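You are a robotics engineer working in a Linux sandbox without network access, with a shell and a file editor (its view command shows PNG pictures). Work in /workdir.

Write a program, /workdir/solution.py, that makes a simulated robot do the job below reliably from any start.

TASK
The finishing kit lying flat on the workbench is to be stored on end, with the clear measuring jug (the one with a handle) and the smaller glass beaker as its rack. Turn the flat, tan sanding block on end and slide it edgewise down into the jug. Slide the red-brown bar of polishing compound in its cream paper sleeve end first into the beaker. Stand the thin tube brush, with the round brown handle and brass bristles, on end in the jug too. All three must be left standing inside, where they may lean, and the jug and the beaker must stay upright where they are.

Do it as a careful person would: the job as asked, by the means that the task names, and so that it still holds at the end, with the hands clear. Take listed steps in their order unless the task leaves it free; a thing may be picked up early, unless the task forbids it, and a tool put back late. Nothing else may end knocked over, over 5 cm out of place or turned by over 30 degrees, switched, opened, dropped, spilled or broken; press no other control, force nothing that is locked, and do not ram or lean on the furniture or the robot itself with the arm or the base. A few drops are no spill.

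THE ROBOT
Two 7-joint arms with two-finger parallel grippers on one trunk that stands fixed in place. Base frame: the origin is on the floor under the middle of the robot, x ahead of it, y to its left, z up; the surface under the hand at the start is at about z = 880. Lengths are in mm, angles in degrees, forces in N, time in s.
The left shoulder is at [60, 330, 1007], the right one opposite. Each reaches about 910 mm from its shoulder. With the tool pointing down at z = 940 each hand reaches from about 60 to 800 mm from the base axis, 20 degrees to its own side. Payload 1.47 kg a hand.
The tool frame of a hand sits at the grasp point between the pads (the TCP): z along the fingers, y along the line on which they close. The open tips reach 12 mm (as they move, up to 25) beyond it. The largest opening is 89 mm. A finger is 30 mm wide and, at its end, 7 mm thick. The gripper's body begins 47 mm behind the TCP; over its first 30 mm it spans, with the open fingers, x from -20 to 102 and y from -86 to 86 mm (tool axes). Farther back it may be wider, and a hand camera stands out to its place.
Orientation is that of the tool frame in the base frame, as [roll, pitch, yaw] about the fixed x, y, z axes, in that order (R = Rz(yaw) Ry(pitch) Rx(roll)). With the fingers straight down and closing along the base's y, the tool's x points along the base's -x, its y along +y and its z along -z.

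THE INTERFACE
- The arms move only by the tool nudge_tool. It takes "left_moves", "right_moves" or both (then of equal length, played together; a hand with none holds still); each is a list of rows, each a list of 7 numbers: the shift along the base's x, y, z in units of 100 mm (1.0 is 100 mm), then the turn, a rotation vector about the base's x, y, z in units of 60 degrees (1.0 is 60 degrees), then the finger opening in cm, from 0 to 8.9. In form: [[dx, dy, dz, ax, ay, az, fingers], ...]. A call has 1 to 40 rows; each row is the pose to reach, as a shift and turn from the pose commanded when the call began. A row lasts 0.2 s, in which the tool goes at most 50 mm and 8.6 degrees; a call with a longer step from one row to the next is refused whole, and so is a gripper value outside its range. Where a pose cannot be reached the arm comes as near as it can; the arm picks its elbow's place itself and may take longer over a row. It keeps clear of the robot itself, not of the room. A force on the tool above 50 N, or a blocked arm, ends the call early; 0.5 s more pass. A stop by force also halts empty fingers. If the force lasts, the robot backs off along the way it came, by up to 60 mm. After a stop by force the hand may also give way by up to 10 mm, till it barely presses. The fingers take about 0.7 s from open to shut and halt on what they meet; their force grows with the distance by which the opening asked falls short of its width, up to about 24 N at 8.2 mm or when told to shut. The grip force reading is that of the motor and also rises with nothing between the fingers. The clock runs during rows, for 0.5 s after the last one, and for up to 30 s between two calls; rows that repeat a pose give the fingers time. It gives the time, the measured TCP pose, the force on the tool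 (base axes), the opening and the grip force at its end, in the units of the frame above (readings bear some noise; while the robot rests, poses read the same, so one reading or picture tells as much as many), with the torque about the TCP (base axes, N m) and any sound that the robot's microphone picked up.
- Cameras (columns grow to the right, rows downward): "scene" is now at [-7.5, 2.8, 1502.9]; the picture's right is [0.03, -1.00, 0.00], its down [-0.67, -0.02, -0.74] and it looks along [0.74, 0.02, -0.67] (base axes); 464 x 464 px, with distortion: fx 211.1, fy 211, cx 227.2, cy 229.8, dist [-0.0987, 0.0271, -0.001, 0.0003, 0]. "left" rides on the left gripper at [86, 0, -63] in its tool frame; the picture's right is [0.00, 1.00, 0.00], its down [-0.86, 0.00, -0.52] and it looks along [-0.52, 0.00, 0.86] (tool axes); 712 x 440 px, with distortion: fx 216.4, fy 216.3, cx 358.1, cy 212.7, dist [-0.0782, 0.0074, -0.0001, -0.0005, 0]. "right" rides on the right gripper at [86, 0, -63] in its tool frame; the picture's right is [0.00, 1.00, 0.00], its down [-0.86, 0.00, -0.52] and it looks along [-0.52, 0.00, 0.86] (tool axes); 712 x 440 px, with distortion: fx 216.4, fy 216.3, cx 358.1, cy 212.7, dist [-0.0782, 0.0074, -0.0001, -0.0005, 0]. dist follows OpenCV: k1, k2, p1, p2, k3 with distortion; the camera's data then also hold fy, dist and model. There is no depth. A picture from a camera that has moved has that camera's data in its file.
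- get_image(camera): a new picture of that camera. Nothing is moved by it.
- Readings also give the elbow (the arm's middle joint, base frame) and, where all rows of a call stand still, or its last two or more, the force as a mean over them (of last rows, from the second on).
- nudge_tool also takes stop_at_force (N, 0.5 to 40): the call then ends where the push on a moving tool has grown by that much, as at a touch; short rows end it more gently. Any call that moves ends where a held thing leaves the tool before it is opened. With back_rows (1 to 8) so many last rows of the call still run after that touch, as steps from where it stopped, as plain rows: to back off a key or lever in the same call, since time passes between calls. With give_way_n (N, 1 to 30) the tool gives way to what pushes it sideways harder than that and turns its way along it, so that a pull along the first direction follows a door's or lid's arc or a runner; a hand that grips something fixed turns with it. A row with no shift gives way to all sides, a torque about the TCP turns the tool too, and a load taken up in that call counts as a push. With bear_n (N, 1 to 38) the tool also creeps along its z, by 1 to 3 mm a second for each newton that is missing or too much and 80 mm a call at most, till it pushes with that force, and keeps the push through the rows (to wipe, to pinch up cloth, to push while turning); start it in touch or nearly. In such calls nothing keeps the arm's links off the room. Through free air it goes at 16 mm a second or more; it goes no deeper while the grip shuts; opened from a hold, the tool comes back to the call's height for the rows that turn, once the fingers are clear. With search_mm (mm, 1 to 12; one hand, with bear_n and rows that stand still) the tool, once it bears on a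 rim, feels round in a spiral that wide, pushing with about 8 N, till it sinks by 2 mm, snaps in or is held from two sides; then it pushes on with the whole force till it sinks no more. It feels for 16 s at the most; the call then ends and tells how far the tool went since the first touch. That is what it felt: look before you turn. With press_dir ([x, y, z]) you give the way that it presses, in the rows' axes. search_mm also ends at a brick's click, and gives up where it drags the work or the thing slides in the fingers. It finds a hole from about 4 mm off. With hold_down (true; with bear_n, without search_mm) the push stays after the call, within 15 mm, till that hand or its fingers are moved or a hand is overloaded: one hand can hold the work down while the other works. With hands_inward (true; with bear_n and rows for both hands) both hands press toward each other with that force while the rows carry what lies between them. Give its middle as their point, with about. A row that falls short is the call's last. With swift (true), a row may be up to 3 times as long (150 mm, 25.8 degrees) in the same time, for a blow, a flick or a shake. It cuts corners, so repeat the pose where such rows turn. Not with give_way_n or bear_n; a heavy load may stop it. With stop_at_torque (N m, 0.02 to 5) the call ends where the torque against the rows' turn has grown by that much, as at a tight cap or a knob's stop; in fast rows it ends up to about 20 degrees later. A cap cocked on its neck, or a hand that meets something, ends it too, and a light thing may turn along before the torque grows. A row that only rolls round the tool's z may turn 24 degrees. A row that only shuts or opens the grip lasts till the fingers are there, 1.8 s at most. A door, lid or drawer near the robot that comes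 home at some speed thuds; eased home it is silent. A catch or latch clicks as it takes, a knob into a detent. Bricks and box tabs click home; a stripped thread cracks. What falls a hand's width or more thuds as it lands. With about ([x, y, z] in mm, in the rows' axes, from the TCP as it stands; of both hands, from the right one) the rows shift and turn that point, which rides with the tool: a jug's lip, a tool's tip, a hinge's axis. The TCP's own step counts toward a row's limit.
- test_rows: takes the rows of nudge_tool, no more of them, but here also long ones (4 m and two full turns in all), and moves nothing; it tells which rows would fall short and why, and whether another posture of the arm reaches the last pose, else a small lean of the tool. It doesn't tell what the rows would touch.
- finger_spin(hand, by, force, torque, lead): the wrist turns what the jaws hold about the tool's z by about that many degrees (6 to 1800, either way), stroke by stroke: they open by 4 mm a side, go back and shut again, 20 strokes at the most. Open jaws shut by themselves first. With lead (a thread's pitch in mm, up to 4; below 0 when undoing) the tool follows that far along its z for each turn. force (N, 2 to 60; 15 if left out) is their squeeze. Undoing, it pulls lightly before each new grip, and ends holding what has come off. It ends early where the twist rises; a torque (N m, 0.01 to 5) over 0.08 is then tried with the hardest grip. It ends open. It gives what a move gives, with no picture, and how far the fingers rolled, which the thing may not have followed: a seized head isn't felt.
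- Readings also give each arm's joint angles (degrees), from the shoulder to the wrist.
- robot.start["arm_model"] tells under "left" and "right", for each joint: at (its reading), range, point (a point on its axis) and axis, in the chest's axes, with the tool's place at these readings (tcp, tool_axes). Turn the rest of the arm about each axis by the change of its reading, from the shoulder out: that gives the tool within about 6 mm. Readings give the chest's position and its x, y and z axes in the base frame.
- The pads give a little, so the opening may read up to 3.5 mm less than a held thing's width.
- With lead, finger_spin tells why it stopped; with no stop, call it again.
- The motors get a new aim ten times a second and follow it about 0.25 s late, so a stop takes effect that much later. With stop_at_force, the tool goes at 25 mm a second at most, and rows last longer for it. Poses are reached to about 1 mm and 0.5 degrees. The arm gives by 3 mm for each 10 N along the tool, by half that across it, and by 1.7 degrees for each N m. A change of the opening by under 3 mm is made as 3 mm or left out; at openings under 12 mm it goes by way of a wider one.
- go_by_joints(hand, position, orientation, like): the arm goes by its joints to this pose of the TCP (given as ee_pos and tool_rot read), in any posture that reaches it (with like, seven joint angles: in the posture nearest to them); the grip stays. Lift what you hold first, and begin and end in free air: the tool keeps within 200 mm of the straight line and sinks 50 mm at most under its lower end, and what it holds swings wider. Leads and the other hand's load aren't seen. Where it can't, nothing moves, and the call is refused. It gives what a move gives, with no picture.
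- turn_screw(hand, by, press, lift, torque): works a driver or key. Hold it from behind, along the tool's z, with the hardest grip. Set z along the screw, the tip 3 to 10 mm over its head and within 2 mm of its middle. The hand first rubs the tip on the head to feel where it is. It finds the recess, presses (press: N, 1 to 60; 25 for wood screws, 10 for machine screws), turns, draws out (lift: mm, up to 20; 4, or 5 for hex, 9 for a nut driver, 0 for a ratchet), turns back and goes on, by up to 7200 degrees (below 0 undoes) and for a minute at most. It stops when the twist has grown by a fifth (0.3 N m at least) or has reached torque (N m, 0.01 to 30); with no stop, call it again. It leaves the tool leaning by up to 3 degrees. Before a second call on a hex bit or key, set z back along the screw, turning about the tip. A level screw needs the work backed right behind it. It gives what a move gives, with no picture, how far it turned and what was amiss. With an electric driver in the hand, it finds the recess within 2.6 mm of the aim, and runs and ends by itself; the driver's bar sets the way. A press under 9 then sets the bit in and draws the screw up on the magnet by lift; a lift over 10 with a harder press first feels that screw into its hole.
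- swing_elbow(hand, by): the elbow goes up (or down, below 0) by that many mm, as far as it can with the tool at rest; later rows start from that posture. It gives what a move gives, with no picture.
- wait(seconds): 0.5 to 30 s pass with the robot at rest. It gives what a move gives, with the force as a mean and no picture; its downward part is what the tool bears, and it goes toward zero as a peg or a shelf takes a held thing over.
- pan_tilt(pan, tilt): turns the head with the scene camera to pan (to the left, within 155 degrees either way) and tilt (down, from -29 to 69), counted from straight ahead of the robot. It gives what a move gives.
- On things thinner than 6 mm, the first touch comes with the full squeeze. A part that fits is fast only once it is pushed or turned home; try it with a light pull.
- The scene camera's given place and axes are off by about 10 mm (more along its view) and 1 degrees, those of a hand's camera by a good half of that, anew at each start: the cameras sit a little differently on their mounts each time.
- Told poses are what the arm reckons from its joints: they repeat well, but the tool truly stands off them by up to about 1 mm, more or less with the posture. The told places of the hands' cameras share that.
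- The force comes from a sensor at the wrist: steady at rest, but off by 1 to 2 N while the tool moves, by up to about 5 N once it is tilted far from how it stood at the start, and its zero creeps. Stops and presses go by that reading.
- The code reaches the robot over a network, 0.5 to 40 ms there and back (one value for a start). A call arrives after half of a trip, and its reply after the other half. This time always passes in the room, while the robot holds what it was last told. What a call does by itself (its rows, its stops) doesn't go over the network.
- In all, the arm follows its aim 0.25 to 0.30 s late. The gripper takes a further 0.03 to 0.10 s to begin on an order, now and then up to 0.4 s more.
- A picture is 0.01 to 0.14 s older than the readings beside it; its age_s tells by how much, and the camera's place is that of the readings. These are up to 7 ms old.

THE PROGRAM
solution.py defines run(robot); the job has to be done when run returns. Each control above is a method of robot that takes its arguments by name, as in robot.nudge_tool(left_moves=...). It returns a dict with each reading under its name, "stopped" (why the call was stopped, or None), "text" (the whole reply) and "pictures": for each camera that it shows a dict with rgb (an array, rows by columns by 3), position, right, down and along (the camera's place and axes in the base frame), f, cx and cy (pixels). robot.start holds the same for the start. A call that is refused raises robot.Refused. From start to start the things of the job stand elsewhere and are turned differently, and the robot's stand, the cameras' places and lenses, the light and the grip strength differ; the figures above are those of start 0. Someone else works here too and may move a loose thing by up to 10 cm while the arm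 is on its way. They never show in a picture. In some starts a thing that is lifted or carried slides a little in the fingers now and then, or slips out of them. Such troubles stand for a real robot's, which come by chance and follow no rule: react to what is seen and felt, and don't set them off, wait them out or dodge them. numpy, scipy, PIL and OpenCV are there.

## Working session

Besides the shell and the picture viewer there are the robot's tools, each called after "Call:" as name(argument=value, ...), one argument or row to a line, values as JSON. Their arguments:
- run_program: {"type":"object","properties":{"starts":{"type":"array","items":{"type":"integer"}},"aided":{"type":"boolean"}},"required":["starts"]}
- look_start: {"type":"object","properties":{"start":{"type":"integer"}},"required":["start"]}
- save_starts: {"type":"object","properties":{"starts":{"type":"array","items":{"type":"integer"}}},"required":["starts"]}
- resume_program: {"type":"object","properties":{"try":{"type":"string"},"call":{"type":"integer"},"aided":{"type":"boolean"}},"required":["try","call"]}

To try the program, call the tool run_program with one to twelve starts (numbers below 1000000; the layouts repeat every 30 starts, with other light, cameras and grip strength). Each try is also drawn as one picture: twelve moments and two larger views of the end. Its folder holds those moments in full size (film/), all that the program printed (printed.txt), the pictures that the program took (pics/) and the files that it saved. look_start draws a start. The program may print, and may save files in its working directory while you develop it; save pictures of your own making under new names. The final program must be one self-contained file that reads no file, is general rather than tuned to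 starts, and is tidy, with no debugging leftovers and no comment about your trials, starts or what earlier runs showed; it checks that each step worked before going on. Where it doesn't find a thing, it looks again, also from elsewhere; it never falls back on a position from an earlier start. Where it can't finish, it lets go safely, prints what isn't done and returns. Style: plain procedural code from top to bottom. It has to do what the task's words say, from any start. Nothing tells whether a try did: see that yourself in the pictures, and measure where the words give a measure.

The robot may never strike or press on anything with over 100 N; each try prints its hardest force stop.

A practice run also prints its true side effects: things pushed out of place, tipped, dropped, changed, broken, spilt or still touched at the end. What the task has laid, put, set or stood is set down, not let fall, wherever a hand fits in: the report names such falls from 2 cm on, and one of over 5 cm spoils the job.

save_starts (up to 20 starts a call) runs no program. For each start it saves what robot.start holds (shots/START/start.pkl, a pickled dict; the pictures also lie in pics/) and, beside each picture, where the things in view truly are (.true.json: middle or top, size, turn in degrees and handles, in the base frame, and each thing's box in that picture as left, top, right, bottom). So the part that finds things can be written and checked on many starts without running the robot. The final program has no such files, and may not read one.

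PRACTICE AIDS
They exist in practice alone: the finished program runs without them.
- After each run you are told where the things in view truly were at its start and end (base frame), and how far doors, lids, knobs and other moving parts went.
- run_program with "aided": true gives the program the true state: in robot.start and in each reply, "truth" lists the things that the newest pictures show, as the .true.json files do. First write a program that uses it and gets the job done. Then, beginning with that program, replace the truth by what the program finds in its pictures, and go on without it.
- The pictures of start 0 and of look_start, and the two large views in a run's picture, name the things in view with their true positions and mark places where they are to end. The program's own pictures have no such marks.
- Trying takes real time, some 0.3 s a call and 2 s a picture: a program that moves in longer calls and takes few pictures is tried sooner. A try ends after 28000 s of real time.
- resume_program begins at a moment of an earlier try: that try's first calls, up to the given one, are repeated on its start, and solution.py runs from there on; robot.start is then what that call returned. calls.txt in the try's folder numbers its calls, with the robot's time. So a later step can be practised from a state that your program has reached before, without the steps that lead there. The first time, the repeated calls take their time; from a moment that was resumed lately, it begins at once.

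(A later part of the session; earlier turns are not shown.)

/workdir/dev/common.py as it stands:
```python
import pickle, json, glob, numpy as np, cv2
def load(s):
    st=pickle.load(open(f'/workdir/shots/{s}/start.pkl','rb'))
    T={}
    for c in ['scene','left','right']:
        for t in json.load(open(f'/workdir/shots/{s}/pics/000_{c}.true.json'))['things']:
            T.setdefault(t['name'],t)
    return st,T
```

View /workdir/dev/v/a.png

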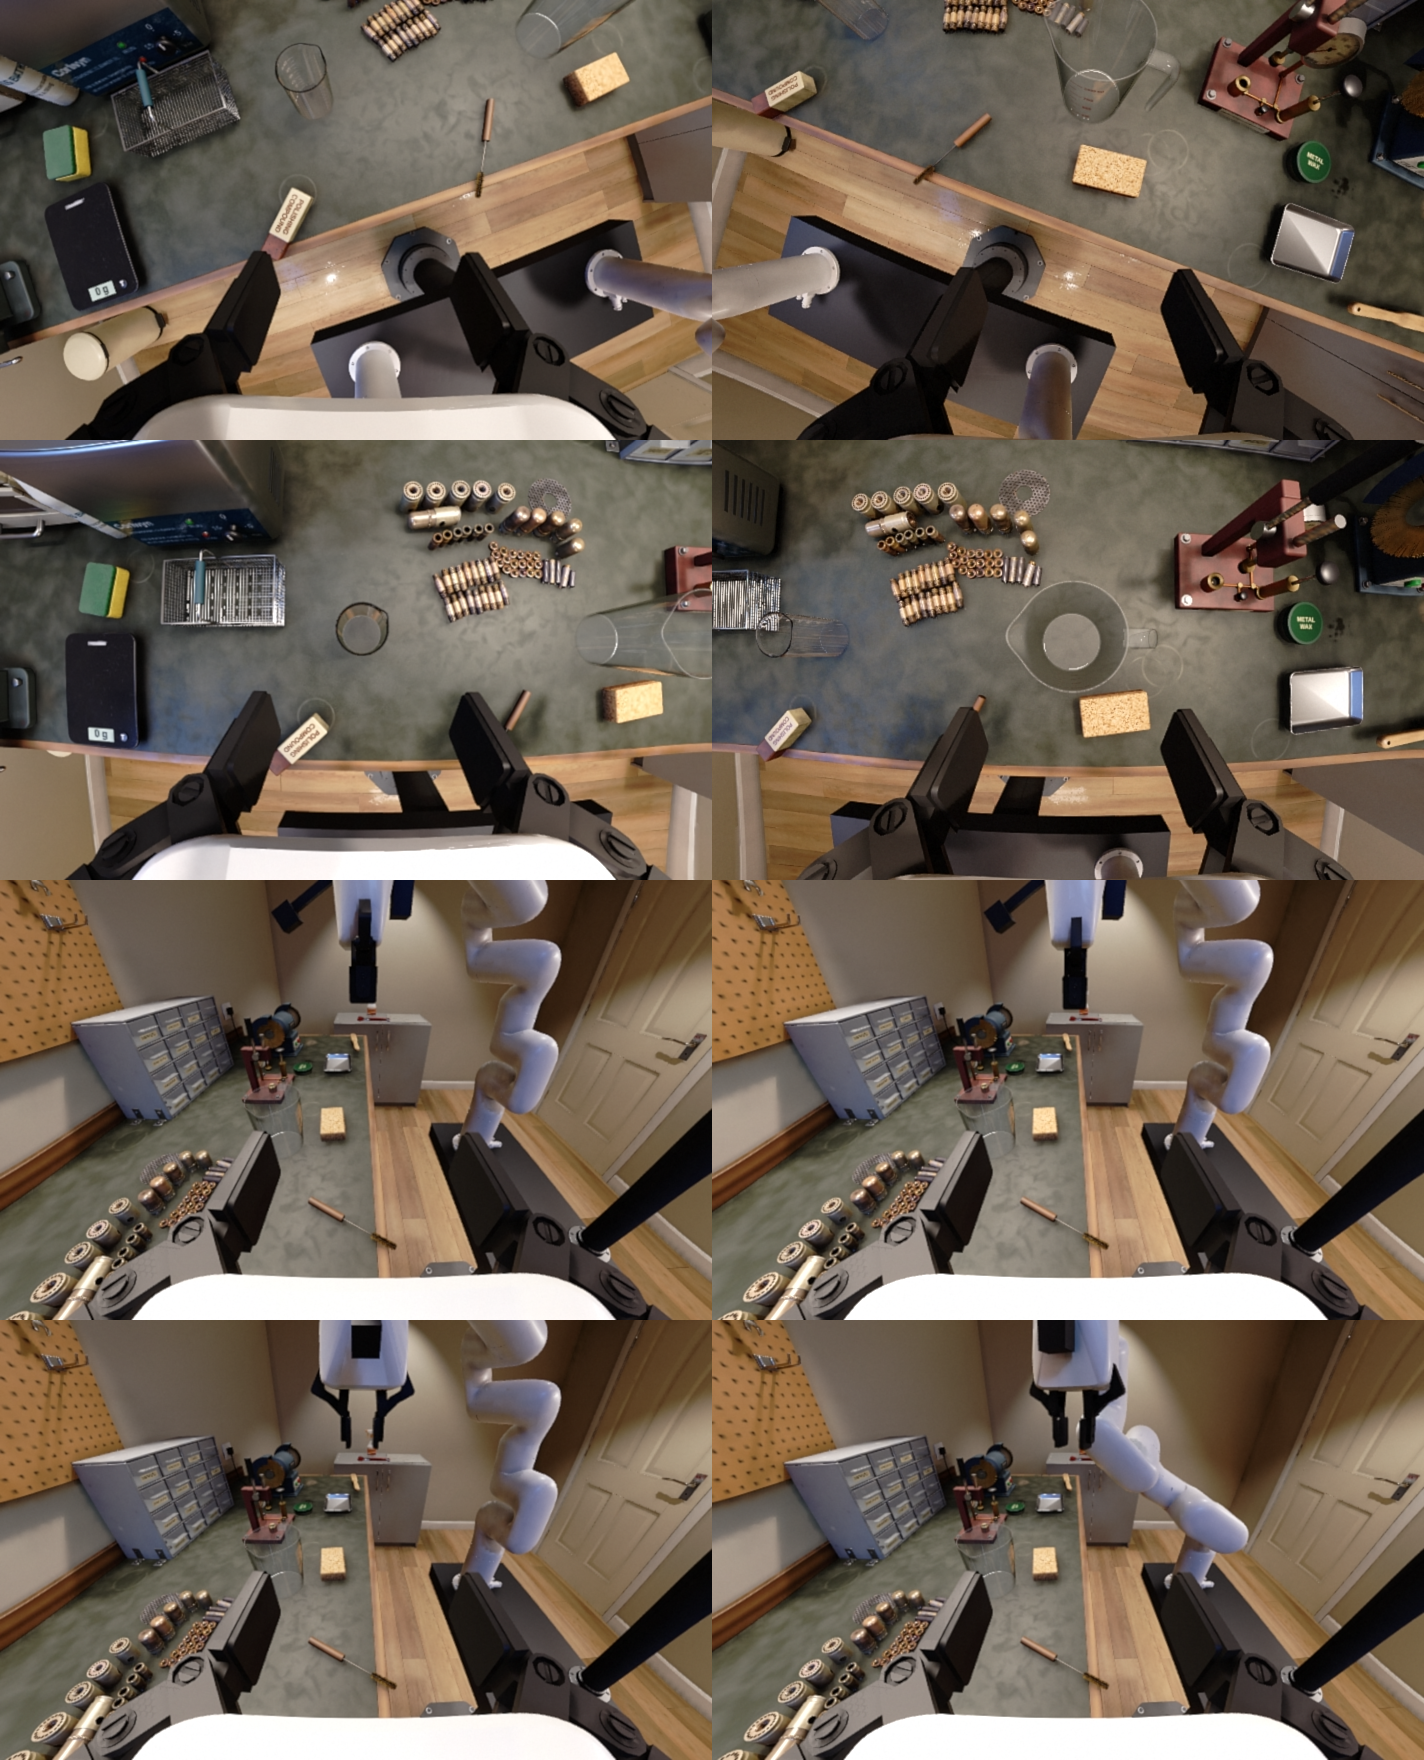

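```bash
cd /workdir; cat > dev/rob.py <<'E'
import numpy as np, pickle, time
from scipy.spatial.transform import Rotation as Ro
def pose(r,h):
    return np.array(r[h+'_ee_pos'],float), Ro.from_euler('xyz',r[h+'_tool_rot'],degrees=True).as_matrix()
def frame(yaw,tilt):
    return (Ro.from_euler('z',yaw,degrees=True)*Ro.from_euler('y',-tilt,degrees=True)*Ro.from_euler('x',180,degrees=True)).as_matrix()
def rows(r,h,p,R,op,n):
    p0,R0=pose(r,h); w=Ro.from_matrix(R@R0.T).as_rotvec(degrees=True)
    return [list((p-p0)/100*k/n)+list(w/60*k/n)+[op/10] for k in range(1,n+1)]
def need(r,h,p,R):
    p0,R0=pose(r,h); w=Ro.from_matrix(R@R0.T).as_rotvec(degrees=True)
    return int(max(np.linalg.norm(p-p0)/45,np.linalg.norm(w)/8))+1
class D:
    def __init__(s,robot): s.robot=robot; s.r=robot.start; s.log=[]; s.verbose=True
    def go(s,**k):
        r=s.r
        n=max(need(r,h,np.array(v[0],float),v[1]) for h,v in k.items())
        s.r=r=s.robot.nudge_tool(**{h+'_moves':rows(r,h,np.array(v[0],float),v[1],v[2],n) for h,v in k.items()})
        if s.verbose:
            for h,v in k.items(): print(r['time_s'],r['stopped'],h,v[0],r[h+'_ee_pos'],r[h+'_tool_rot'],r[h+'_joint angles'])
    def pic(s,c):
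        x=s.robot.get_image(camera=c); s.log.append(dict(cam=c,pic=x['pictures'][c],truth=x.get('truth'),r={k:v for k,v in s.r.items() if k not in('pictures','truth')}))
    def save(s): pickle.dump(s.log,open('log.pkl','wb'))
    def survey(s):
        for h in('left','right'): s.log.append(dict(cam=h,pic=s.r['pictures'][h],truth=s.r.get('truth'),r={k:v for k,v in s.r.items() if k not in('pictures','truth')}))
        for x,y,z,yaw,tilt in[(450,250,1190,90,0),(520,190,1170,75,31),(430,140,1170,0,31),(620,140,1170,0,31),(620,340,1170,0,31),(430,360,1170,-35,31)]:
            s.go(left=([x,y,z],frame(-yaw,tilt),89),right=([x,-y,z],frame(yaw,tilt),89))
            s.pic('left');s.pic('right')
E
cat > solution.py <<'E'
import sys; sys.path.insert(0,'/workdir/dev')
from rob import *
def run(robot):
    d=D(robot); d.verbose=False; d.survey()
    d.verbose=True
    d.go(left=([420,150,1170],frame(-90,105),89),right=([420,-130,1220],frame(0,0),89))
    d.pic('left')
    d.go(right=([420,-130,1220],frame(90,0),89)); d.pic('left')
    for o in (62,40,30,14,0):
        d.go(right=([420,-130,1220],frame(90,0),o)); d.go(right=([420,-130,1220],frame(90,0),o)); d.pic('left'); print(d.r['right_opening'],d.r['right_grasp_force'])
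    d.go(right=([420,-130,1220],frame(0,0),30)); d.pic('left')
    d.go(right=([420,-130,1100],frame(0,0),30)); d.pic('left')
    d.go(right=([420,-130,1100],frame(90,0),30)); d.pic('left')
    d.go(left=([300,400,1200],frame(0,0),89),right=([420,-130,1200],frame(0,0),89))
    d.save()
    t=time.time()
    r=robot.go_by_joints(hand='right',position=[600,-200,1150],orientation=list(Ro.from_matrix(frame(220,-45)).as_euler('xyz',degrees=True)))
    print(time.time()-t, r['text']); d.r=r
    for k in range(3): d.go(right=([600,-200,1150+30*(k%2==0)],frame(220,-45),89))
    r=robot.swing_elbow(hand='right',by=-60); d.r=r; print(r['time_s'],r['right_joint angles'])
    for k in range(4): d.go(right=([600,-200,1150+100*(k%2==0)],frame(220,-45),89))
    print(robot.test_rows(right_moves=[[3,0,0,0,0,0,8.9],[0,0,0,0,0,-1.5,8.9]]))
E
```

```text
(no output)
```

Call:
run_program(
  starts=[0],
  aided=true,
)

```text
start 0: the program ran to its end; ended at 55 s after 54 calls; force stops 0; side effects: none; picture: runs/004_start0/film.png
truly, at the start (base frame, mm): sanding block middle [545.0, -270.0, 895.0], turned 30.0 degrees; jug top [640.0, -100.0, 884.0], turned -90.0 degrees; bar of polishing compound middle [611.0, 393.0, 893.0], turned 49.0 degrees; beaker top [436.0, 274.0, 884.0], turned -9.0 degrees; brass tube brush middle [513.0, 165.0, 887.0], turned 165.0 degrees; lab beaker middle [434.0, 274.0, 927.0], turned -9.0 degrees; bristles of the tube brush middle [449.0, 180.0, 889.0], slid to -0.0 (shut 0.0, open 3.0); bristles of the tube brush middle [450.0, 184.0, 889.0], slid to -0.0 (shut 0.0, open 3.0); bristles of the tube brush middle [449.0, 180.0, 885.0], slid to -0.0 (shut 0.0, open 3.0); measuring jug middle [640.0, -115.0, 952.0],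 turned -90.0 degrees; clamp lever middle [760.0, -308.0, 1090.0], turned to 0.0 degrees (shut 0.0, open 90.0); clamp ram middle [740.0, -330.0, 1050.0], slid to 0.0 (shut 0.0, open 32.0)
truly, at the end (base frame, mm): sanding block middle [545.0, -270.0, 895.0], turned 30.0 degrees; jug top [640.0, -100.0, 884.0], turned -90.0 degrees; bar of polishing compound middle [611.0, 393.0, 893.0], turned 49.0 degrees; beaker top [436.0, 274.0, 884.0], turned -9.0 degrees; brass tube brush middle [513.0, 165.0, 887.0], turned 165.0 degrees; clamp lever middle [760.0, -308.0, 1090.0], turned to 0.0 degrees (shut 0.0, open 90.0); clamp ram middle [740.0, -330.0, 1050.0], slid to 0.0 (shut 0.0, open 32.0); measuring jug middle [640.0, -115.0, 952.0], turned -90.0 degrees; sealing pad middle [740.0, -330.0, 983.0], slid to -0.0 (shut 0.0, open 13.0); hand pump middle [730.0, -430.0, 1003.0], slid to -0.0 (shut 0.0, open 40.0); gauge needle middle [798.0, -408.0, 983.0], turned to -0.0 degrees (shut 0.0, open 275.0); lab beaker middle [434.0, 274.0, 927.0], turned -9.0 degrees; short burner tube middle [752.0, -40.0, 886.0], turned 82.0 degrees; burner tube middle [756.0, -26.0, 886.0], turned 74.0 degrees; short domed cap middle [804.0, -29.0, 900.0], turned -90.0 degrees; burner tube middle [762.0, -11.0, 886.0], turned -95.0 degrees
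truly, parts that move: bristles of the tube brush slides from 0 (shut) to 3 (open) mm: -0 at the start, -0 to -0 on the way, -0 at the end; clamp lever turns from 0 (shut) to 90 (open) degrees: 0 at the start, 0 to 0 on the way, 0 at the end; clamp ram slides from 0 (shut) to 32 (open) mm: 0 at the start, 0 to 0 on the way, 0 at the end; sealing pad slides from 0 (shut) to 13 (open) mm: -0 at the start, -0 to -0 on the way, -0 at the end; hand pump slides from 0 (shut) to 40 (open) mm: -0 at the start, -0 to -0 on the way, -0 at the end; vent button slides from 0 (shut) to 4 (open) mm: -0 at the start, -0 to -0 on the way, -0 at the end; gauge needle turns from 0 (shut) to 275 (open) degrees: -0 at the start, -0 to -0 on the way, -0 at the end
the arm reaches the last pose)', 'truth': [{'name': 'sanding block', 'centre': [545.0, -270.0, 895.0], 'size': [110.0, 62.0, 30.0], 'yaw': 30.0, 'tilt': 0, 'foot_top_z': [880.0, 910.0]}, {'name': 'jug', 'top': [640.0, -100.0, 884.0], 'size': [72.0, 72.0], 'yaw': -90.0}, {'name': 'bar of polishing compound', 'centre': [611.0, 393.0, 893.0], 'size': [120.0, 36.0, 26.0], 'yaw': 49.0, 'tilt': 0, 'foot_top_z': [880.0, 906.0]}, {'name': 'beaker', 'top': [436.0, 274.0, 884.0], 'size': [47.0, 47.0], 'yaw': -9.0}, {'name': 'brass tube brush', 'centre': [513.0, 165.0, 887.0], 'size': [177.0, 14.0, 14.0], 'yaw': 165.0, 'tilt': 0, 'foot_top_z': [880.0, 894.0], 'handles': [[562.0, 151.0, 887.0]]}, {'name': 'clamp lever', 'centre': [760.0, -308.0, 1090.0], 'handles': [[760.0, -307.0, 1125.0]], 'moves': 'turns', 'axis': [0.0, -1.0, 0.0], 'pivot': [760.0, -310.0, 1035.0], 'now': 0.0, 'shut_open': [0.0, 90.0]}, {'name': 'clamp ram', 'centre': [740.0, -330.0, 1050.0], 'moves': 'slides', 'axis': [0.0, 0.0, -1.0], 'now': 0.0, 'shut_open': [0.0, 32.0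]}, {'name': 'measuring jug', 'centre': [640.0, -115.0, 952.0], 'size': [173.0, 120.0, 145.0], 'yaw': -90.0, 'tilt': 0, 'foot_top_z': [880.0, 1025.0], 'handles': [[640.0, -195.0, 960.0]]}, {'name': 'sealing pad', 'centre': [740.0, -330.0, 983.0], 'moves': 'slides', 'axis': [0.0, 0.0, 1.0], 'now': -0.0, 'shut_open': [0.0, 13.0]}, {'name': 'hand pump', 'centre': [730.0, -430.0, 1003.0], 'handles': [[730.0, -430.0, 1015.0]], 'moves': 'slides', 'axis': [0.0, 0.0, -1.0], 'now': -0.0, 'shut_open': [0.0, 40.0]}, {'name': 'vent button', 'centre': [720.0, -385.0, 912.0], 'handles': [[720.0, -385.0, 917.0]], 'moves': 'slides', 'axis': [0.0, 0.0, -1.0], 'now': -0.0, 'shut_open': [0.0, 4.0]}, {'name': 'gauge needle', 'centre': [798.0, -408.0, 983.0], 'moves': 'turns', 'axis': [1.0, 0.0, 0.0], 'pivot': [800.0, -410.0, 985.0], 'now': -0.0, 'shut_open': [0.0, 275.0]}, {'name': 'lab beaker', 'centre': [434.0, 274.0, 927.0], 'size': [75.0, 71.0, 95.0], 'yaw': -9.0, 'tilt': 0, 'foot_top_z': [880.0, 975.0]}, {'name': 'short burner tube', 'centre': [752.0, -40.0, 886.0], 'size': [13.0, 13.0, 30.0], 'yaw': 82.0, 'tilt': 90, 'foot_top_z': [880.0, 893.0]}, {'name': 'burner tube', 'centre': [756.0, -26.0, 886.0], 'size': [12.0, 13.0, 42.0], 'yaw': 74.0, 'tilt': 90, 'foot_top_z': [880.0, 892.0]}, {'name': 'short domed cap', 'centre': [804.0, -29.0, 900.0], 'size': [27.0, 27.0, 40.0], 'yaw': -90.0, 'tilt': 0, 'foot_top_z': [880.0, 920.0]}], 'pictures': {}}
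```

```bash
cd /workdir/runs/004_start0; grep -v "^left\|chest\|head" printed.txt | cut -c1-420 | tail -42; cat >> /workdir/dev/common.py <<'E'
from scipy.spatial.transform import Rotation as Ro
def proj(p,X):
    d=X-p['position']; x=d@p['right']; y=d@p['down']; z=d@p['along']
    z=np.maximum(z,1e-3); x=x/z;y=y/z; k1,k2,p1,p2,k3=p['dist']; r2=np.minimum(x*x+y*y,9)
    g=1+k1*r2+k2*r2**2+k3*r2**3
    return np.stack([p['f']*(x*g+2*p1*x*y+p2*(r2+2*x*x))+p['cx'],p['fy']*(y*g+p1*(r2+2*y*y)+2*p2*x*y)+p['cy']],-1)
def rpose(r,h):
    return np.array(r[h+'_ee_pos'],float), Ro.from_euler('xyz',r[h+'_tool_rot'],degrees=True).as_matrix()
E
cd /workdir/dev; python3 - <<'E'
from common import *
log=pickle.load(open('/workdir/runs/004_start0/log.pkl','rb'))
print(len(log))
o=[]
for i,ax in [(14,0),(21,0),(22,0),(15,1),(18,1),(23,1)]:
    e=log[i]; p,R=rpose(e['r'],'right')
    a=np.arange(-130,130,.5); b=np.arange(-260,40,.5)
    B,A=np.meshgrid(b,a,indexing='ij')
    X=p+A[...,None]*R[:,ax]+B[...,None]*R[:,2]
    uv=proj(e['pic'],X).astype(np.float32)
    im=cv2.remap(e['pic']['rgb'],uv[...,0],uv[...,1],cv2.INTER_CUBIC)
    im=(255*(im/255.)**.6).astype(np.uint8)
    for t in range(-120,121,20): cv2.line(im,((t+130)*2,0),((t+130)*2,600),(0,200,0) if t else (255,0,0)); cv2.putText(im,str(t),((t+130)*2-8,595),0,.35,(255,255,0))
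    for t in range(-240,40,20): cv2.line(im,(0,(t+260)*2),(520,(t+260)*2),(0,200,0) if t else (255,0,0)); cv2.putText(im,str(t),(0,(t+260)*2),0,.35,(255,255,0))
    o.append(im)
cv2.imwrite('v/a.png',np.vstack([np.hstack(o[:3]),np.hstack(o[3:])])[:,:,::-1])
E
```

```text
18.9 None left [420, 150, 1170] [420.9, 149.9, 1170.2] [-0.6, -74.7, 90.5] [94.4, -109.8, -73.1, 147.8, -11.0, 30.1, -65.1]
18.9 None right [420, -130, 1220] [419.8, -129.6, 1219.4] [179.9, -0.1, 0.2] [-7.5, -6.7, 32.7, 80.7, 3.6, 104.8, 25.7]
22.0 None right [420, -130, 1220] [420.3, -129.8, 1219.8] [179.7, 0.1, 90.0] [-0.9, -6.2, 26.9, 80.6, 2.7, 104.7, -63.4]
23.3 None right [420, -130, 1220] [420.1, -129.9, 1220.0] [-179.8, 0.1, 90.1] [-0.9, -5.8, 27.0, 80.0, 2.7, 105.4, -63.4]
24.1 None right [420, -130, 1220] [420.1, -129.9, 1220.0] [-179.8, 0.1, 90.1] [-0.9, -5.8, 27.0, 80.0, 2.7, 105.4, -63.4]
61.9 0.2
25.4 None right [420, -130, 1220] [420.0, -129.9, 1220.0] [179.7, 0.1, 90.1] [-0.9, -6.3, 26.9, 80.6, 2.7, 104.8, -63.5]
26.1 None right [420, -130, 1220] [419.6, -130.6, 1220.1] [-179.8, -0.4, 89.6] [-1.0, -6.2, 26.7, 80.4, 3.3, 105.1, -63.2]
40.1 0.0
27.4 None right [420, -130, 1220] [420.0, -130.3, 1219.8] [179.7, 0.1, 90.1] [-0.9, -6.3, 26.9, 80.7, 2.7, 104.8, -63.5]
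28.2 None right [420, -130, 1220] [420.4, -129.8, 1220.3] [-179.8, 0.1, 90.0] [-0.8, -5.7, 27.0, 79.9, 2.7, 105.4, -63.3]
29.9 0.0
29.0 None right [420, -130, 1220] [420.6, -129.8, 1219.8] [-179.8, 0.1, 90.0] [-0.8, -5.7, 26.9, 80.0, 2.7, 105.3, -63.3]
29.8 None right [420, -130, 1220] [419.1, -129.7, 1220.0] [179.7, 0.1, 90.0] [-0.8, -6.4, 26.9, 80.8, 2.8, 104.7, -63.4]
13.9 0.0
31.1 None right [420, -130, 1220] [420.1, -130.0, 1219.6] [-179.7, -0.2, 90.1] [-0.9, -5.9, 26.8, 80.2, 3.0, 105.2, -63.6]
31.8 None right [420, -130, 1220] [420.0, -130.3, 1220.9] [179.7, -0.2, 90.1] [-0.9, -6.3, 26.7, 80.6, 3.0, 104.8, -63.6]
0.0 19.0
34.8 None right [420, -130, 1220] [420.1, -129.9, 1219.7] [-180.0, 0.2, -0.4] [-4.6, -6.2, 30.2, 80.3, 3.3, 105.2, 26.7]
36.2 None right [420, -130, 1100] [419.7, -130.2, 1100.1] [-179.9, 0.3, 0.2] [-9.1, -15.2, 32.4, 108.1, 8.3, 85.1, 21.4]
39.2 None right [420, -130, 1100] [420.7, -130.2, 1099.9] [-180.0, -0.3, 90.1] [3.4, -13.8, 21.9, 108.5, 5.4, 84.2, -66.0]
43.2 None left [300, 400, 1200] [299.4, 399.8, 1200.6] [180.0, -0.1, 0.2] [31.2, -42.8, -22.6, 108.7, -16.2, 110.9, 8.5]
43.2 None right [420, -130, 1200] [419.5, -130.2, 1200.1] [-179.9, 0.0, -0.3] [-5.2, -8.8, 29.7, 86.3, 4.5, 101.3, 25.4]
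1.9888341426849365 time_s: 45.9
right_ee_pos: [600.3, -199.4, 1149.6]
right_tool_rot: [179.9, 45.1, -140.2]
right_contact_force: [0.4, -2.3, -1.6]
right_ft_torque: [0.35, -0.1, 0.22]
right_opening: 88.4
right_grasp_force: 0.0
right_joint angles: [-18.5, -12.2, 23.1, 115.4, 42.9, 43.8, 122.7]
right_elbow: [53.2, -305.9, 1304.0]
46.8 None right [600, -200, 1180] [599.1, -200.7, 1179.6] [-179.9, 45.1, -140.0] [-19.1, -12.5, 22.6, 111.2, 40.4, 47.9, 125.7]
47.7 None right [600, -200, 1150] [600.6, -199.5, 1150.6] [179.9, 44.9, -140.1] [-18.2, -11.9, 22.8, 115.0, 42.4, 44.2, 123.0]
48.4 None right [600, -200, 1180] [599.8, -200.6, 1180.2] [179.9, 44.8, -140.1] [-18.9, -12.2, 22.4, 110.8, 40.0, 48.2, 126.1]
50.2 [-84.7, -41.4, 60.7, 107.1, 77.2, 78.4, 109.6]
51.4 None right [600, -200, 1250] [599.8, -200.1, 1249.8] [-179.7, 45.1, -139.5] [-88.7, -37.6, 59.5, 95.1, 73.6, 84.0, 115.9]
52.6 None right [600, -200, 1150] [600.2, -198.9, 1150.3] [179.9, 45.0, -140.1] [-83.6, -42.8, 62.1, 111.6, 79.5, 75.9, 106.8]
53.8 None right [600, -200, 1250] [600.1, -200.8, 1250.4] [179.8, 44.8, -140.2] [-89.2, -37.6, 59.7, 94.6, 73.4, 84.4, 116.7]
54.9 None right [600, -200, 1150] [600.1, -199.7, 1149.5] [-179.9, 45.3, -139.9] [-83.7, -43.3, 61.9, 112.1, 80.3, 76.2, 106.2]
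{'stopped': None, 'text': 'right hand would fall short: row 1, 2 (row 1: the arm is stretched; short by 58.0 mm and 0.0 degrees; another posture of the arm reaches the last pose)', 'right hand would fall short': 'row 1, 2 (row 1: the arm is stretched; short by 58.0 mm and 0.0 degrees; another posture of the arm reaches the last pose)', 'truth': [{'name': 'sanding block', 'centre': [545.0, -270.0, 895.0], 'size': [110
24
```

View /workdir/dev/v/a.png

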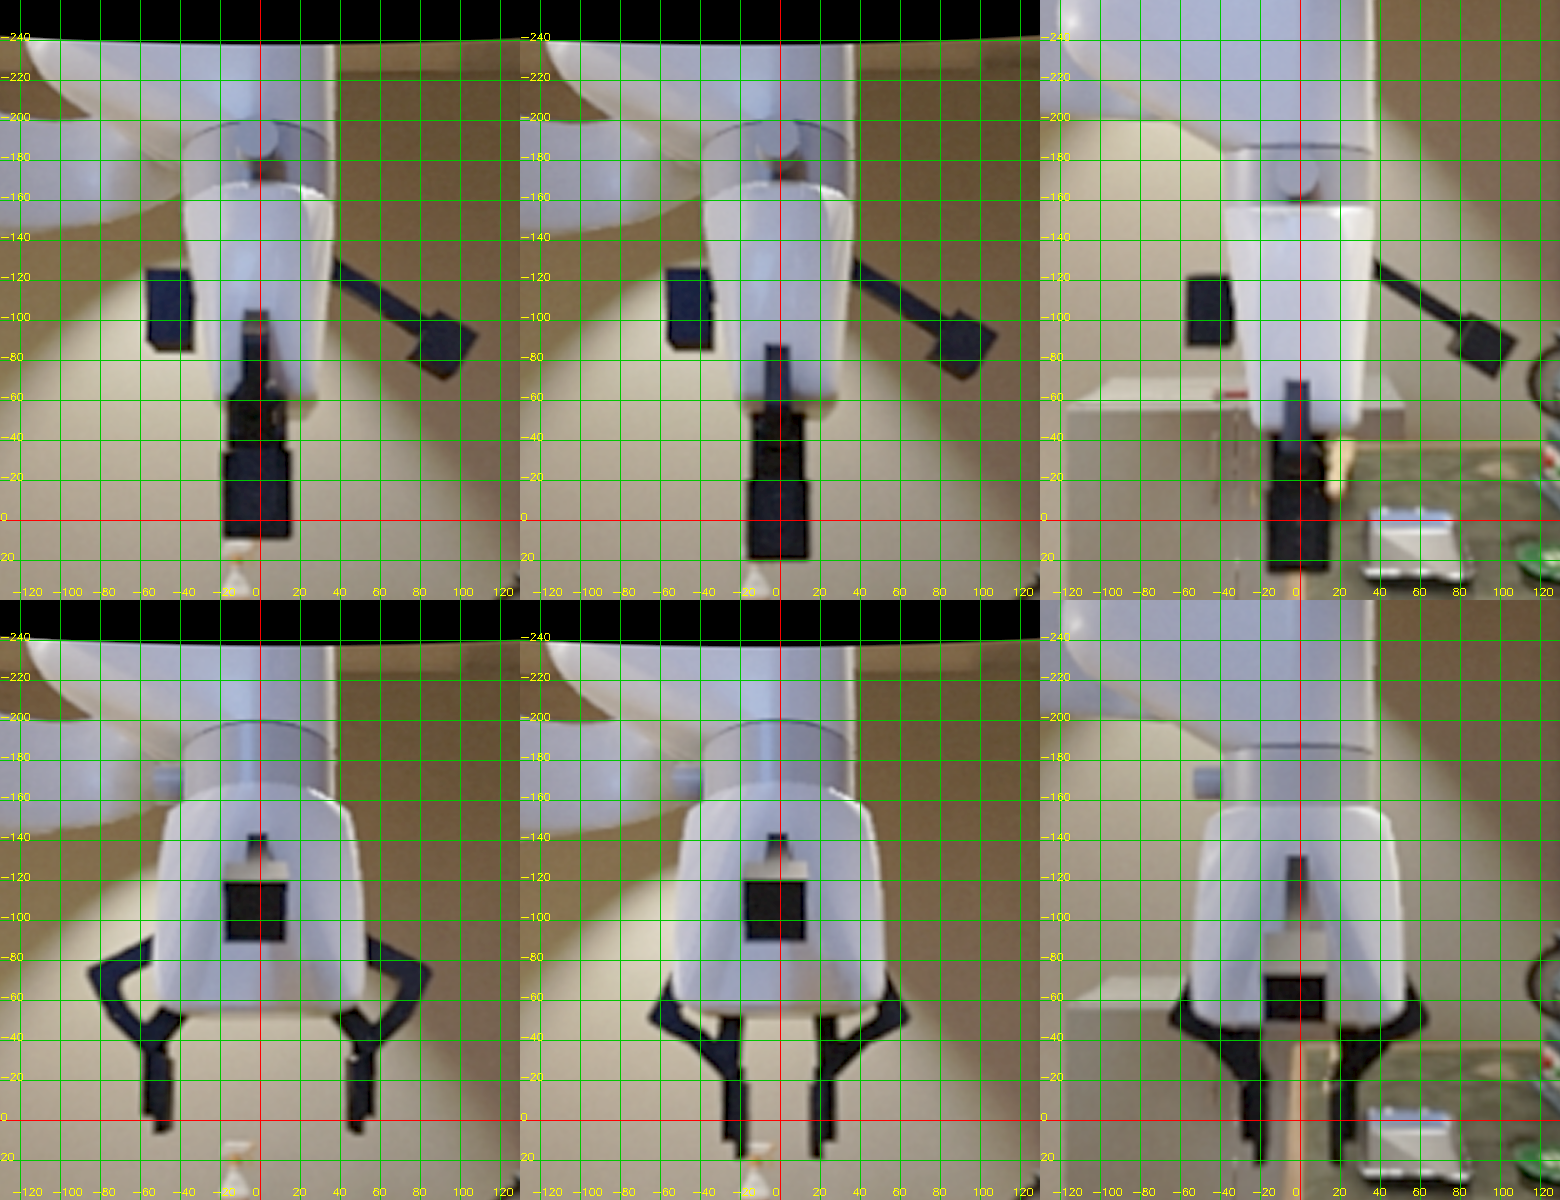

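```bash
cd /workdir/dev
python3 - <<'E'
from common import *
log=pickle.load(open('/workdir/runs/004_start0/log.pkl','rb'))[:14]
xs=np.arange(950,330,-2.);ys=np.arange(600,-600,-2.)
X=np.stack(list(np.meshgrid(xs,ys,indexing='ij'))+[np.full((len(xs),len(ys)),880.)],-1)
o=[]
for e in log:
    uv=proj(e['pic'],X).astype(np.float32)
    o.append(cv2.remap(e['pic']['rgb'],uv[...,0],uv[...,1],cv2.INTER_LINEAR))
o.append(np.median(np.array(o),0).astype(np.uint8))
cv2.imwrite('v/a.png',np.vstack([np.hstack(o[i:i+3]) for i in range(0,15,3)])[:,:,::-1])
E
```

```text
(no output)
```

View /workdir/dev/v/a.png

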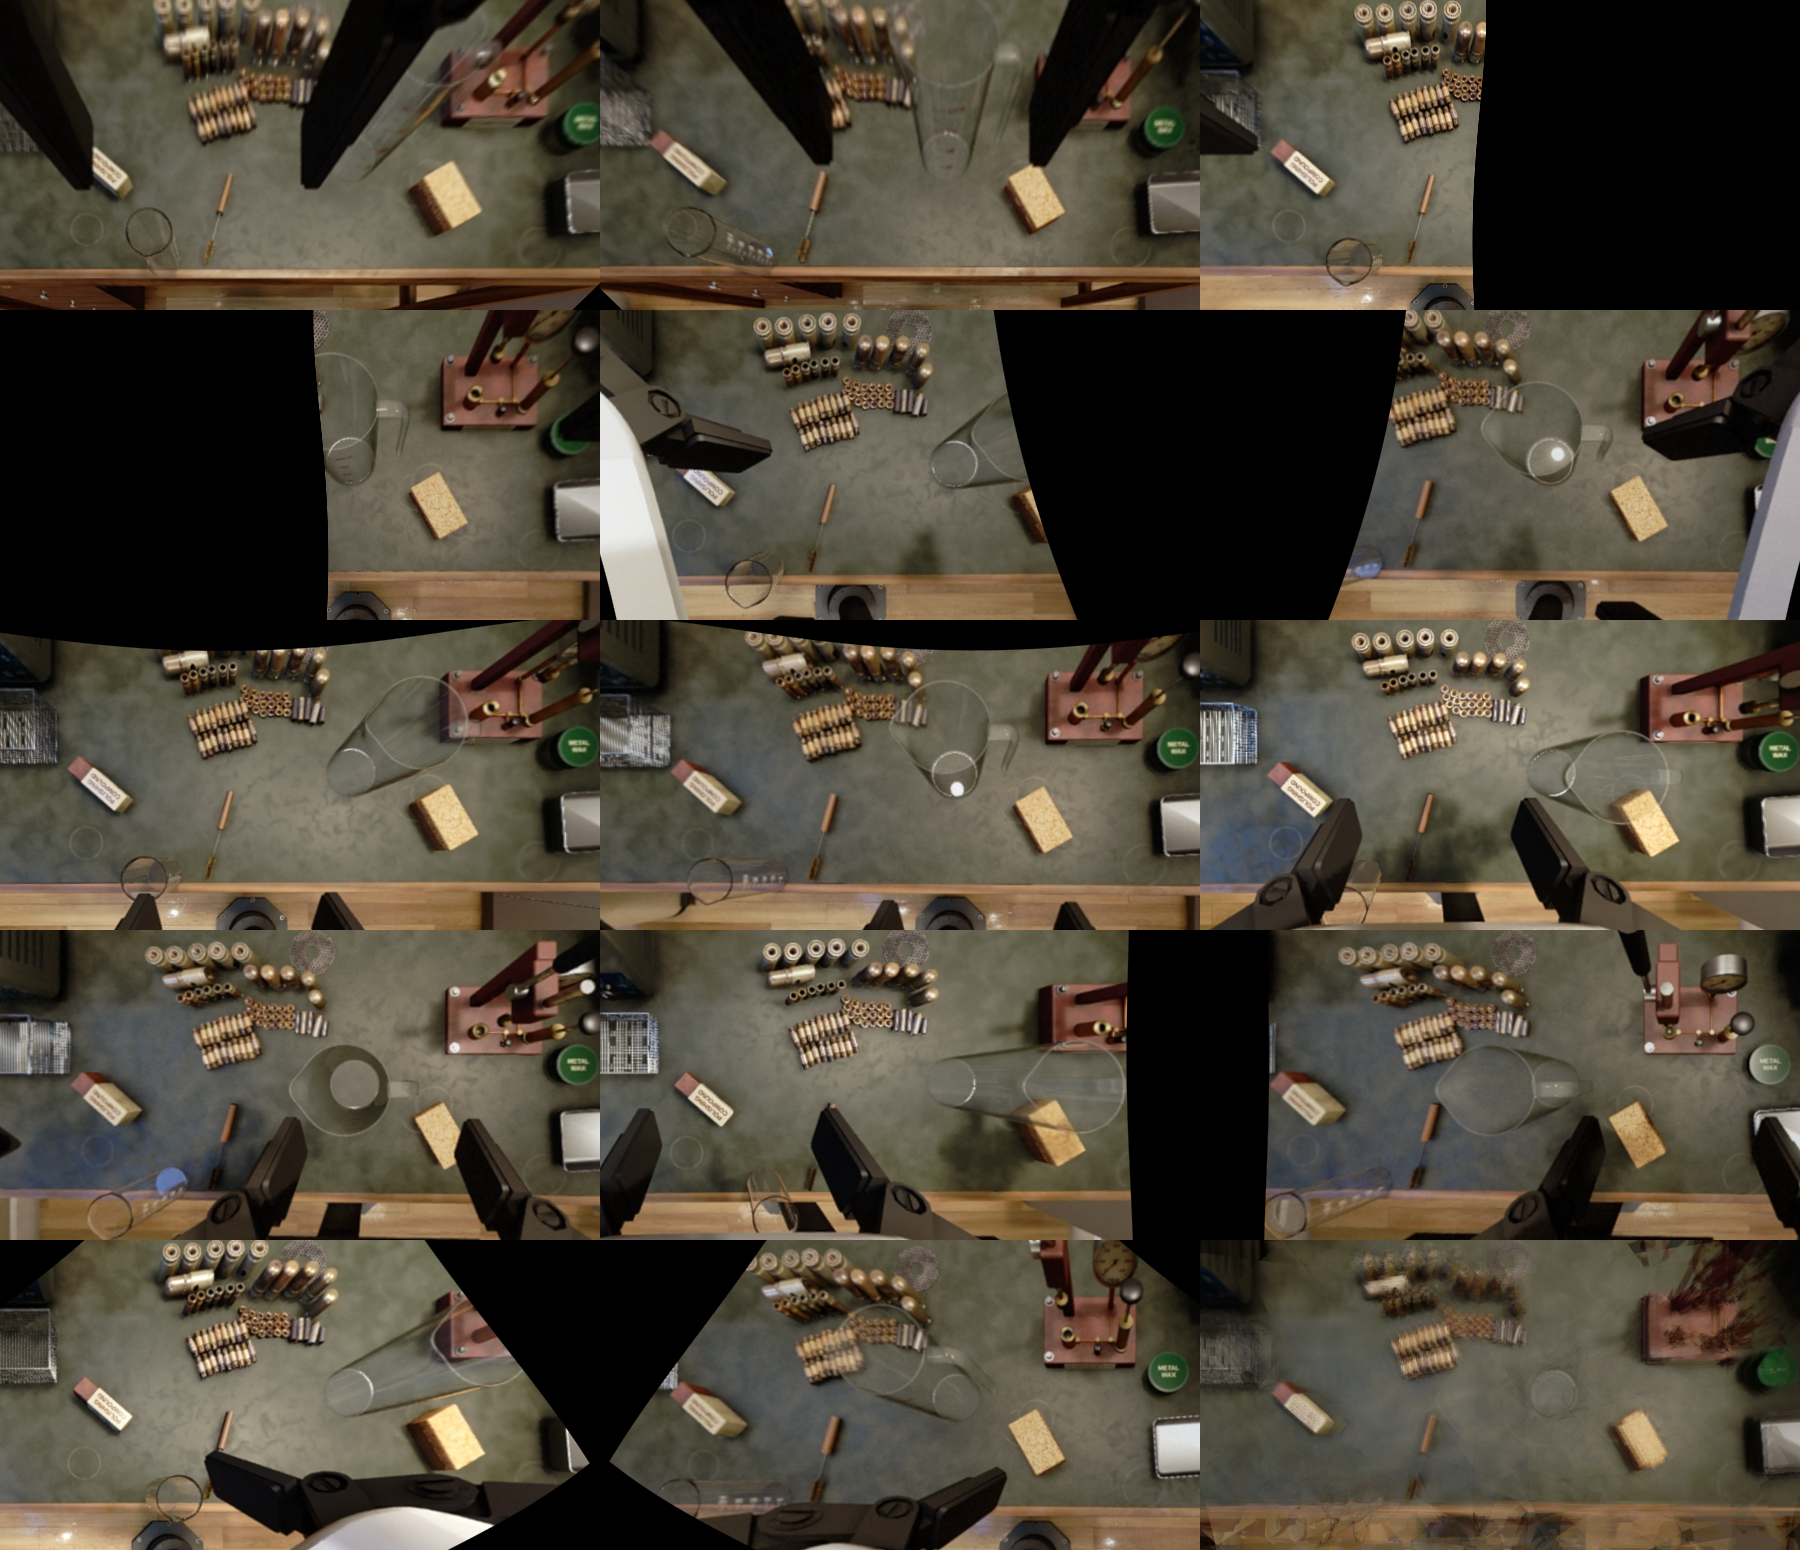

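```bash
cd /workdir/dev; cat > p0_head.py <<'E'
"""Store the finishing kit on end: block and brush in the jug, polishing bar in the beaker.

Lengths are in mm and angles in degrees. A pose is a 4 x 4 matrix in the base frame; most
functions take whole stacks of them. A kit thing's x axis runs along it to the end that goes
down, its y axis across its width and its z axis through its thickness.
"""
import itertools

import cv2
import numpy as np
from scipy import ndimage
from scipy.optimize import least_squares
from scipy.spatial.transform import Rotation

HANDS = ("left", "right")
UP = np.array([0.0, 0.0, 1.0])
WIDE_OPEN = 89.0
E
cat > p1_geom.py <<'E'


# ---------------------------------------------------------------- poses and arms

def make_pose(turn=np.eye(3), place=(0, 0, 0)):
    turn, place = np.asarray(turn, float), np.asarray(place, float)
    pose = np.zeros(np.broadcast_shapes(turn.shape[:-2], place.shape[:-1]) + (4, 4))
    pose[..., :3, :3], pose[..., :3, 3], pose[..., 3, 3] = turn, place, 1
    return pose


def spin(axis, degrees):
    """Rotation matrices about one axis ('x', 'y', 'z') or about given unit vectors."""
    axis = np.eye(3)["xyz".index(axis)] if isinstance(axis, str) else axis
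    vectors = axis * np.radians(degrees)[..., None]
    return Rotation.from_rotvec(vectors.reshape(-1, 3)).as_matrix().reshape(vectors.shape[:-1] + (3, 3))


def shifted(pose, shift):
    return make_pose(pose[..., :3, :3], pose[..., :3, 3] + shift)


def carry_points(pose, points):
    return points @ np.swapaxes(pose[..., :3, :3], -1, -2) + pose[..., None, :3, 3]


def turn_between(start, end):
    turn = end[..., :3, :3] @ np.swapaxes(start[..., :3, :3], -1, -2)
    return Rotation.from_matrix(turn).as_rotvec(degrees=True)


def tool_pose(place, heading, lean):
    """Fingers down, the camera toward the heading, the tips swung that way by the lean."""
    return make_pose(spin("z", heading) @ spin("y", -np.asarray(lean)) @ spin("x", 180), place)


def read_arm(start, hand):
    model = start["arm_model"][hand]
    arm = {key: np.array(model[key], float) for key in ("at", "range", "point", "axis")}
    arm["chest"] = make_pose(np.transpose(start["chest axes"]), start["chest position"])
    arm["tool"] = make_pose(np.transpose(model["tool_axes"]), model["tcp"])
    arm["shoulder"] = carry_points(arm["chest"], arm["point"])[0]
    return arm


def arm_chain(arm, joints):
    """Tool poses, joint places and joint axes for a stack of postures."""
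    frame, places, axes = np.tile(arm["chest"], (len(joints), 1, 1)), [], []
    for j, (point, axis) in enumerate(zip(arm["point"], arm["axis"])):
        places.append(frame[:, :3, :3] @ point + frame[:, :3, 3])
        axes.append(frame[:, :3, :3] @ axis)
        turn = spin(axis, joints[:, j] - arm["at"][j])
        frame = frame @ make_pose(turn, point - turn @ point)
    return frame @ arm["tool"], np.stack(places, 1), np.stack(axes, 1)


def solve_joints(arm, targets, seeds=None):
    """Postures for a stack of tool poses, and the room each has to its limits (below 0: none).

    From seeds the joints move as little as they can, as the robot's own do on a straight way;
    without seeds the elbow is drawn upward.
    """
    if seeds is None:
        reach = targets[:, :3, 3] - arm["shoulder"]
        bearing = np.degrees(np.arctan2(reach[:, 1], reach[:, 0]))
        joints = np.tile([0.0, -10, 0, 100, 0, 80, 0], (len(targets), 1))
        joints[:, 0] = bearing * np.sign(arm["axis"][0, 2])
        tools, _, axes = arm_chain(arm, joints)
        rest = Rotation.from_rotvec(turn_between(tools, targets), degrees=True).as_quat(canonical=True)
        joints[:, 6] = 2 * np.degrees(np.arctan2(np.sum(rest[:, :3] * axes[:, 6], 1), rest[:, 3]))
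    else:
        joints = np.array(np.broadcast_to(seeds, (len(targets), 7)), float)
    lever = 250.0
    for pull in [0.5] * 14 * (seeds is None) + [0.0] * 7:
        tools, places, axes = arm_chain(arm, joints)
        miss = np.hstack([(targets[:, :3, 3] - tools[:, :3, 3]) / lever, np.radians(turn_between(tools, targets))])
        jac = np.concatenate([np.cross(axes, tools[:, None, :3, 3] - places) / lever, axes], 2).transpose(0, 2, 1)
        wish = -pull * np.radians(joints) * [0, 0, 1, 0, 0.5, 0, 0]
        left = miss[..., None] - jac @ wish[..., None]
        damped = jac @ jac.transpose(0, 2, 1) + 1e-3 * np.eye(6)
        step = np.degrees(wish + (jac.transpose(0, 2, 1) @ np.linalg.solve(damped, left))[..., 0])
        joints += step / np.maximum(1, np.abs(step).max(1, keepdims=True) / 20)
    places = arm_chain(arm, joints)[1]
    upper, fore = places[:, 3] - places[:, 1], places[:, 4] - places[:, 3]
    bend = np.degrees(np.arctan2(np.linalg.norm(np.cross(upper, fore), axis=1), np.sum(upper * fore, 1)))
    room = np.minimum(joints - arm["range"][:, 0], arm["range"][:, 1] - joints).min(1)
    room = np.minimum(room, np.minimum(bend - 10, joints[:, 3] - 33))
    return joints, np.where(np.linalg.norm(miss, axis=1) < 0.004, room, -99.0)


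def tip_reach(opening):
    """How far the fingertips stand beyond the grasp point; they swing on 55 mm links."""
    return np.sqrt(55.0 ** 2 - (opening / 2 - 9) ** 2) - 30
E
cat > t_collect.py <<'E'


def run(robot):
    import pickle
    r=robot.start; log=[]
    arms={h:read_arm(r,h) for h in HANDS}
    def keep(h,pic): log.append(dict(cam=h,pic=pic,r={k:v for k,v in r.items() if k not in('pictures','truth','text')}))
    for h in HANDS: keep(h,r['pictures'][h])
    for k,(x,y,z,yaw,tilt) in enumerate([(450,250,1190,-90,0),(520,190,1170,-75,31),(430,140,1170,0,31),(620,140,1170,0,31),(620,340,1170,0,31),(430,360,1170,35,31)]):
        P={'left':tool_pose((x,y,z),yaw,tilt),'right':tool_pose((x,-y,z),-yaw,tilt)}
        if k==0:
            for h in HANDS:
                q,room=solve_joints(arms[h],P[h][None])
                r=robot.go_by_joints(hand=h,position=list(P[h][:3,3]),orientation=list(Rotation.from_matrix(P[h][:3,:3]).as_euler('xyz',degrees=True)),like=list(q[0]))
                d=np.abs(q[0]-r[h+'_joint angles']).max()
                if d>2: print(h,'posture off',d)
        else:
            mv={}
            for h in HANDS:
                T=make_pose(Rotation.from_euler('xyz',r[h+'_tool_rot'],degrees=True).as_matrix(),r[h+'_ee_pos'])
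                mv[h]=np.r_[(P[h][:3,3]-T[:3,3])/100,turn_between(T,P[h])/60]
            n=int(max(max(np.linalg.norm(m[:3])/.45,np.linalg.norm(m[3:])*60/8) for m in mv.values()))+1
            r=robot.nudge_tool(**{h+'_moves':[list(m*i/n)+[8.9] for i in range(1,n+1)] for h,m in mv.items()})
        for h in HANDS: keep(h,robot.get_image(camera=h)['pictures'][h])
    pickle.dump((log,{k:v for k,v in robot.start.items() if k not in('pictures','truth')}),open('log.pkl','wb'))
E
cat p0_head.py p1_geom.py t_collect.py > ../solution.py; cd ..; python3 - <<'E'
import sys,time; sys.path.insert(0,'dev')
from solution import *
from common import load
import pickle
np.set_printoptions(precision=1,suppress=True,linewidth=200)
st,T=load(0)
log=pickle.load(open('runs/004_start0/log.pkl','rb'))
for h in HANDS:
    arm=read_arm(st,h)
    q=np.array([e['r'][h+'_joint angles'] for e in log]); P=np.array([e['r'][h+'_ee_pos'] for e in log])
    t,_,_=arm_chain(arm,q); print(np.abs(t[:,:3,3]-P).max(0))
    qq,room=solve_joints(arm,t[::4]); print(np.c_[qq,room])
N=2000; rs=np.random.RandomState(0)
tg=tool_pose(np.c_[rs.uniform(400,700,N),rs.uniform(-400,100,N),rs.uniform(900,1150,N)],rs.uniform(-180,180,N),rs.uniform(-70,70,N))
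t=time.time(); q,room=solve_joints(arm,tg); print(time.time()-t,(room>0).mean(),(room==-99).mean())
for j4 in (10,20,25,30,40):
    p=arm_chain(arm,np.array([[0,0,0,j4,0,0,0.]]))[1][0]; print(j4,np.linalg.norm(p[4]-p[1]))
E
```

```text
[0.6 0.9 0.8]
[[  26.3  -26.4   -0.   105.9    0.1  100.5 -153.6   21.4]
 [   6.5   -8.5   -2.8  100.2   29.3   79.3  -74.9   67.2]
 [  22.6    1.2   -0.1   93.7  -13.7   56.9   27.1   60.7]
 [  -4.5  -39.3    7.3  127.8  -14.6   66.7   40.1   53.2]
 [   0.7  -11.9  -12.8  140.6   92.7  107.  -126.8   40.4]
 [   0.7  -11.9  -12.8  140.6   92.7  107.  -126.8   40.4]]
[0.5 0.7 0.8]
[[  37.3  -11.5    0.    97.1   -0.1   94.4 -142.7   32.3]
 [   6.5   -8.5   -2.8  100.2   29.1   79.3  -75.1   67.2]
 [  22.7    0.8   -0.    94.1  -13.9   57.1   27.2   61.1]
 [  -4.8  -39.3    7.2  127.9  -14.4   66.1   40.    53.1]
 [  29.    -5.1    0.    80.    -0.   105.3  -61.    47. ]
 [  29.    -5.6   -0.    80.6    0.1  104.7  -61.1   47.6]]
0.1882176399230957 0.763 0.204
10 644.6673557894213
20 648.5526173932309
25 648.6572662744856
30 647.5355287712262
40 641.6239905687104
```

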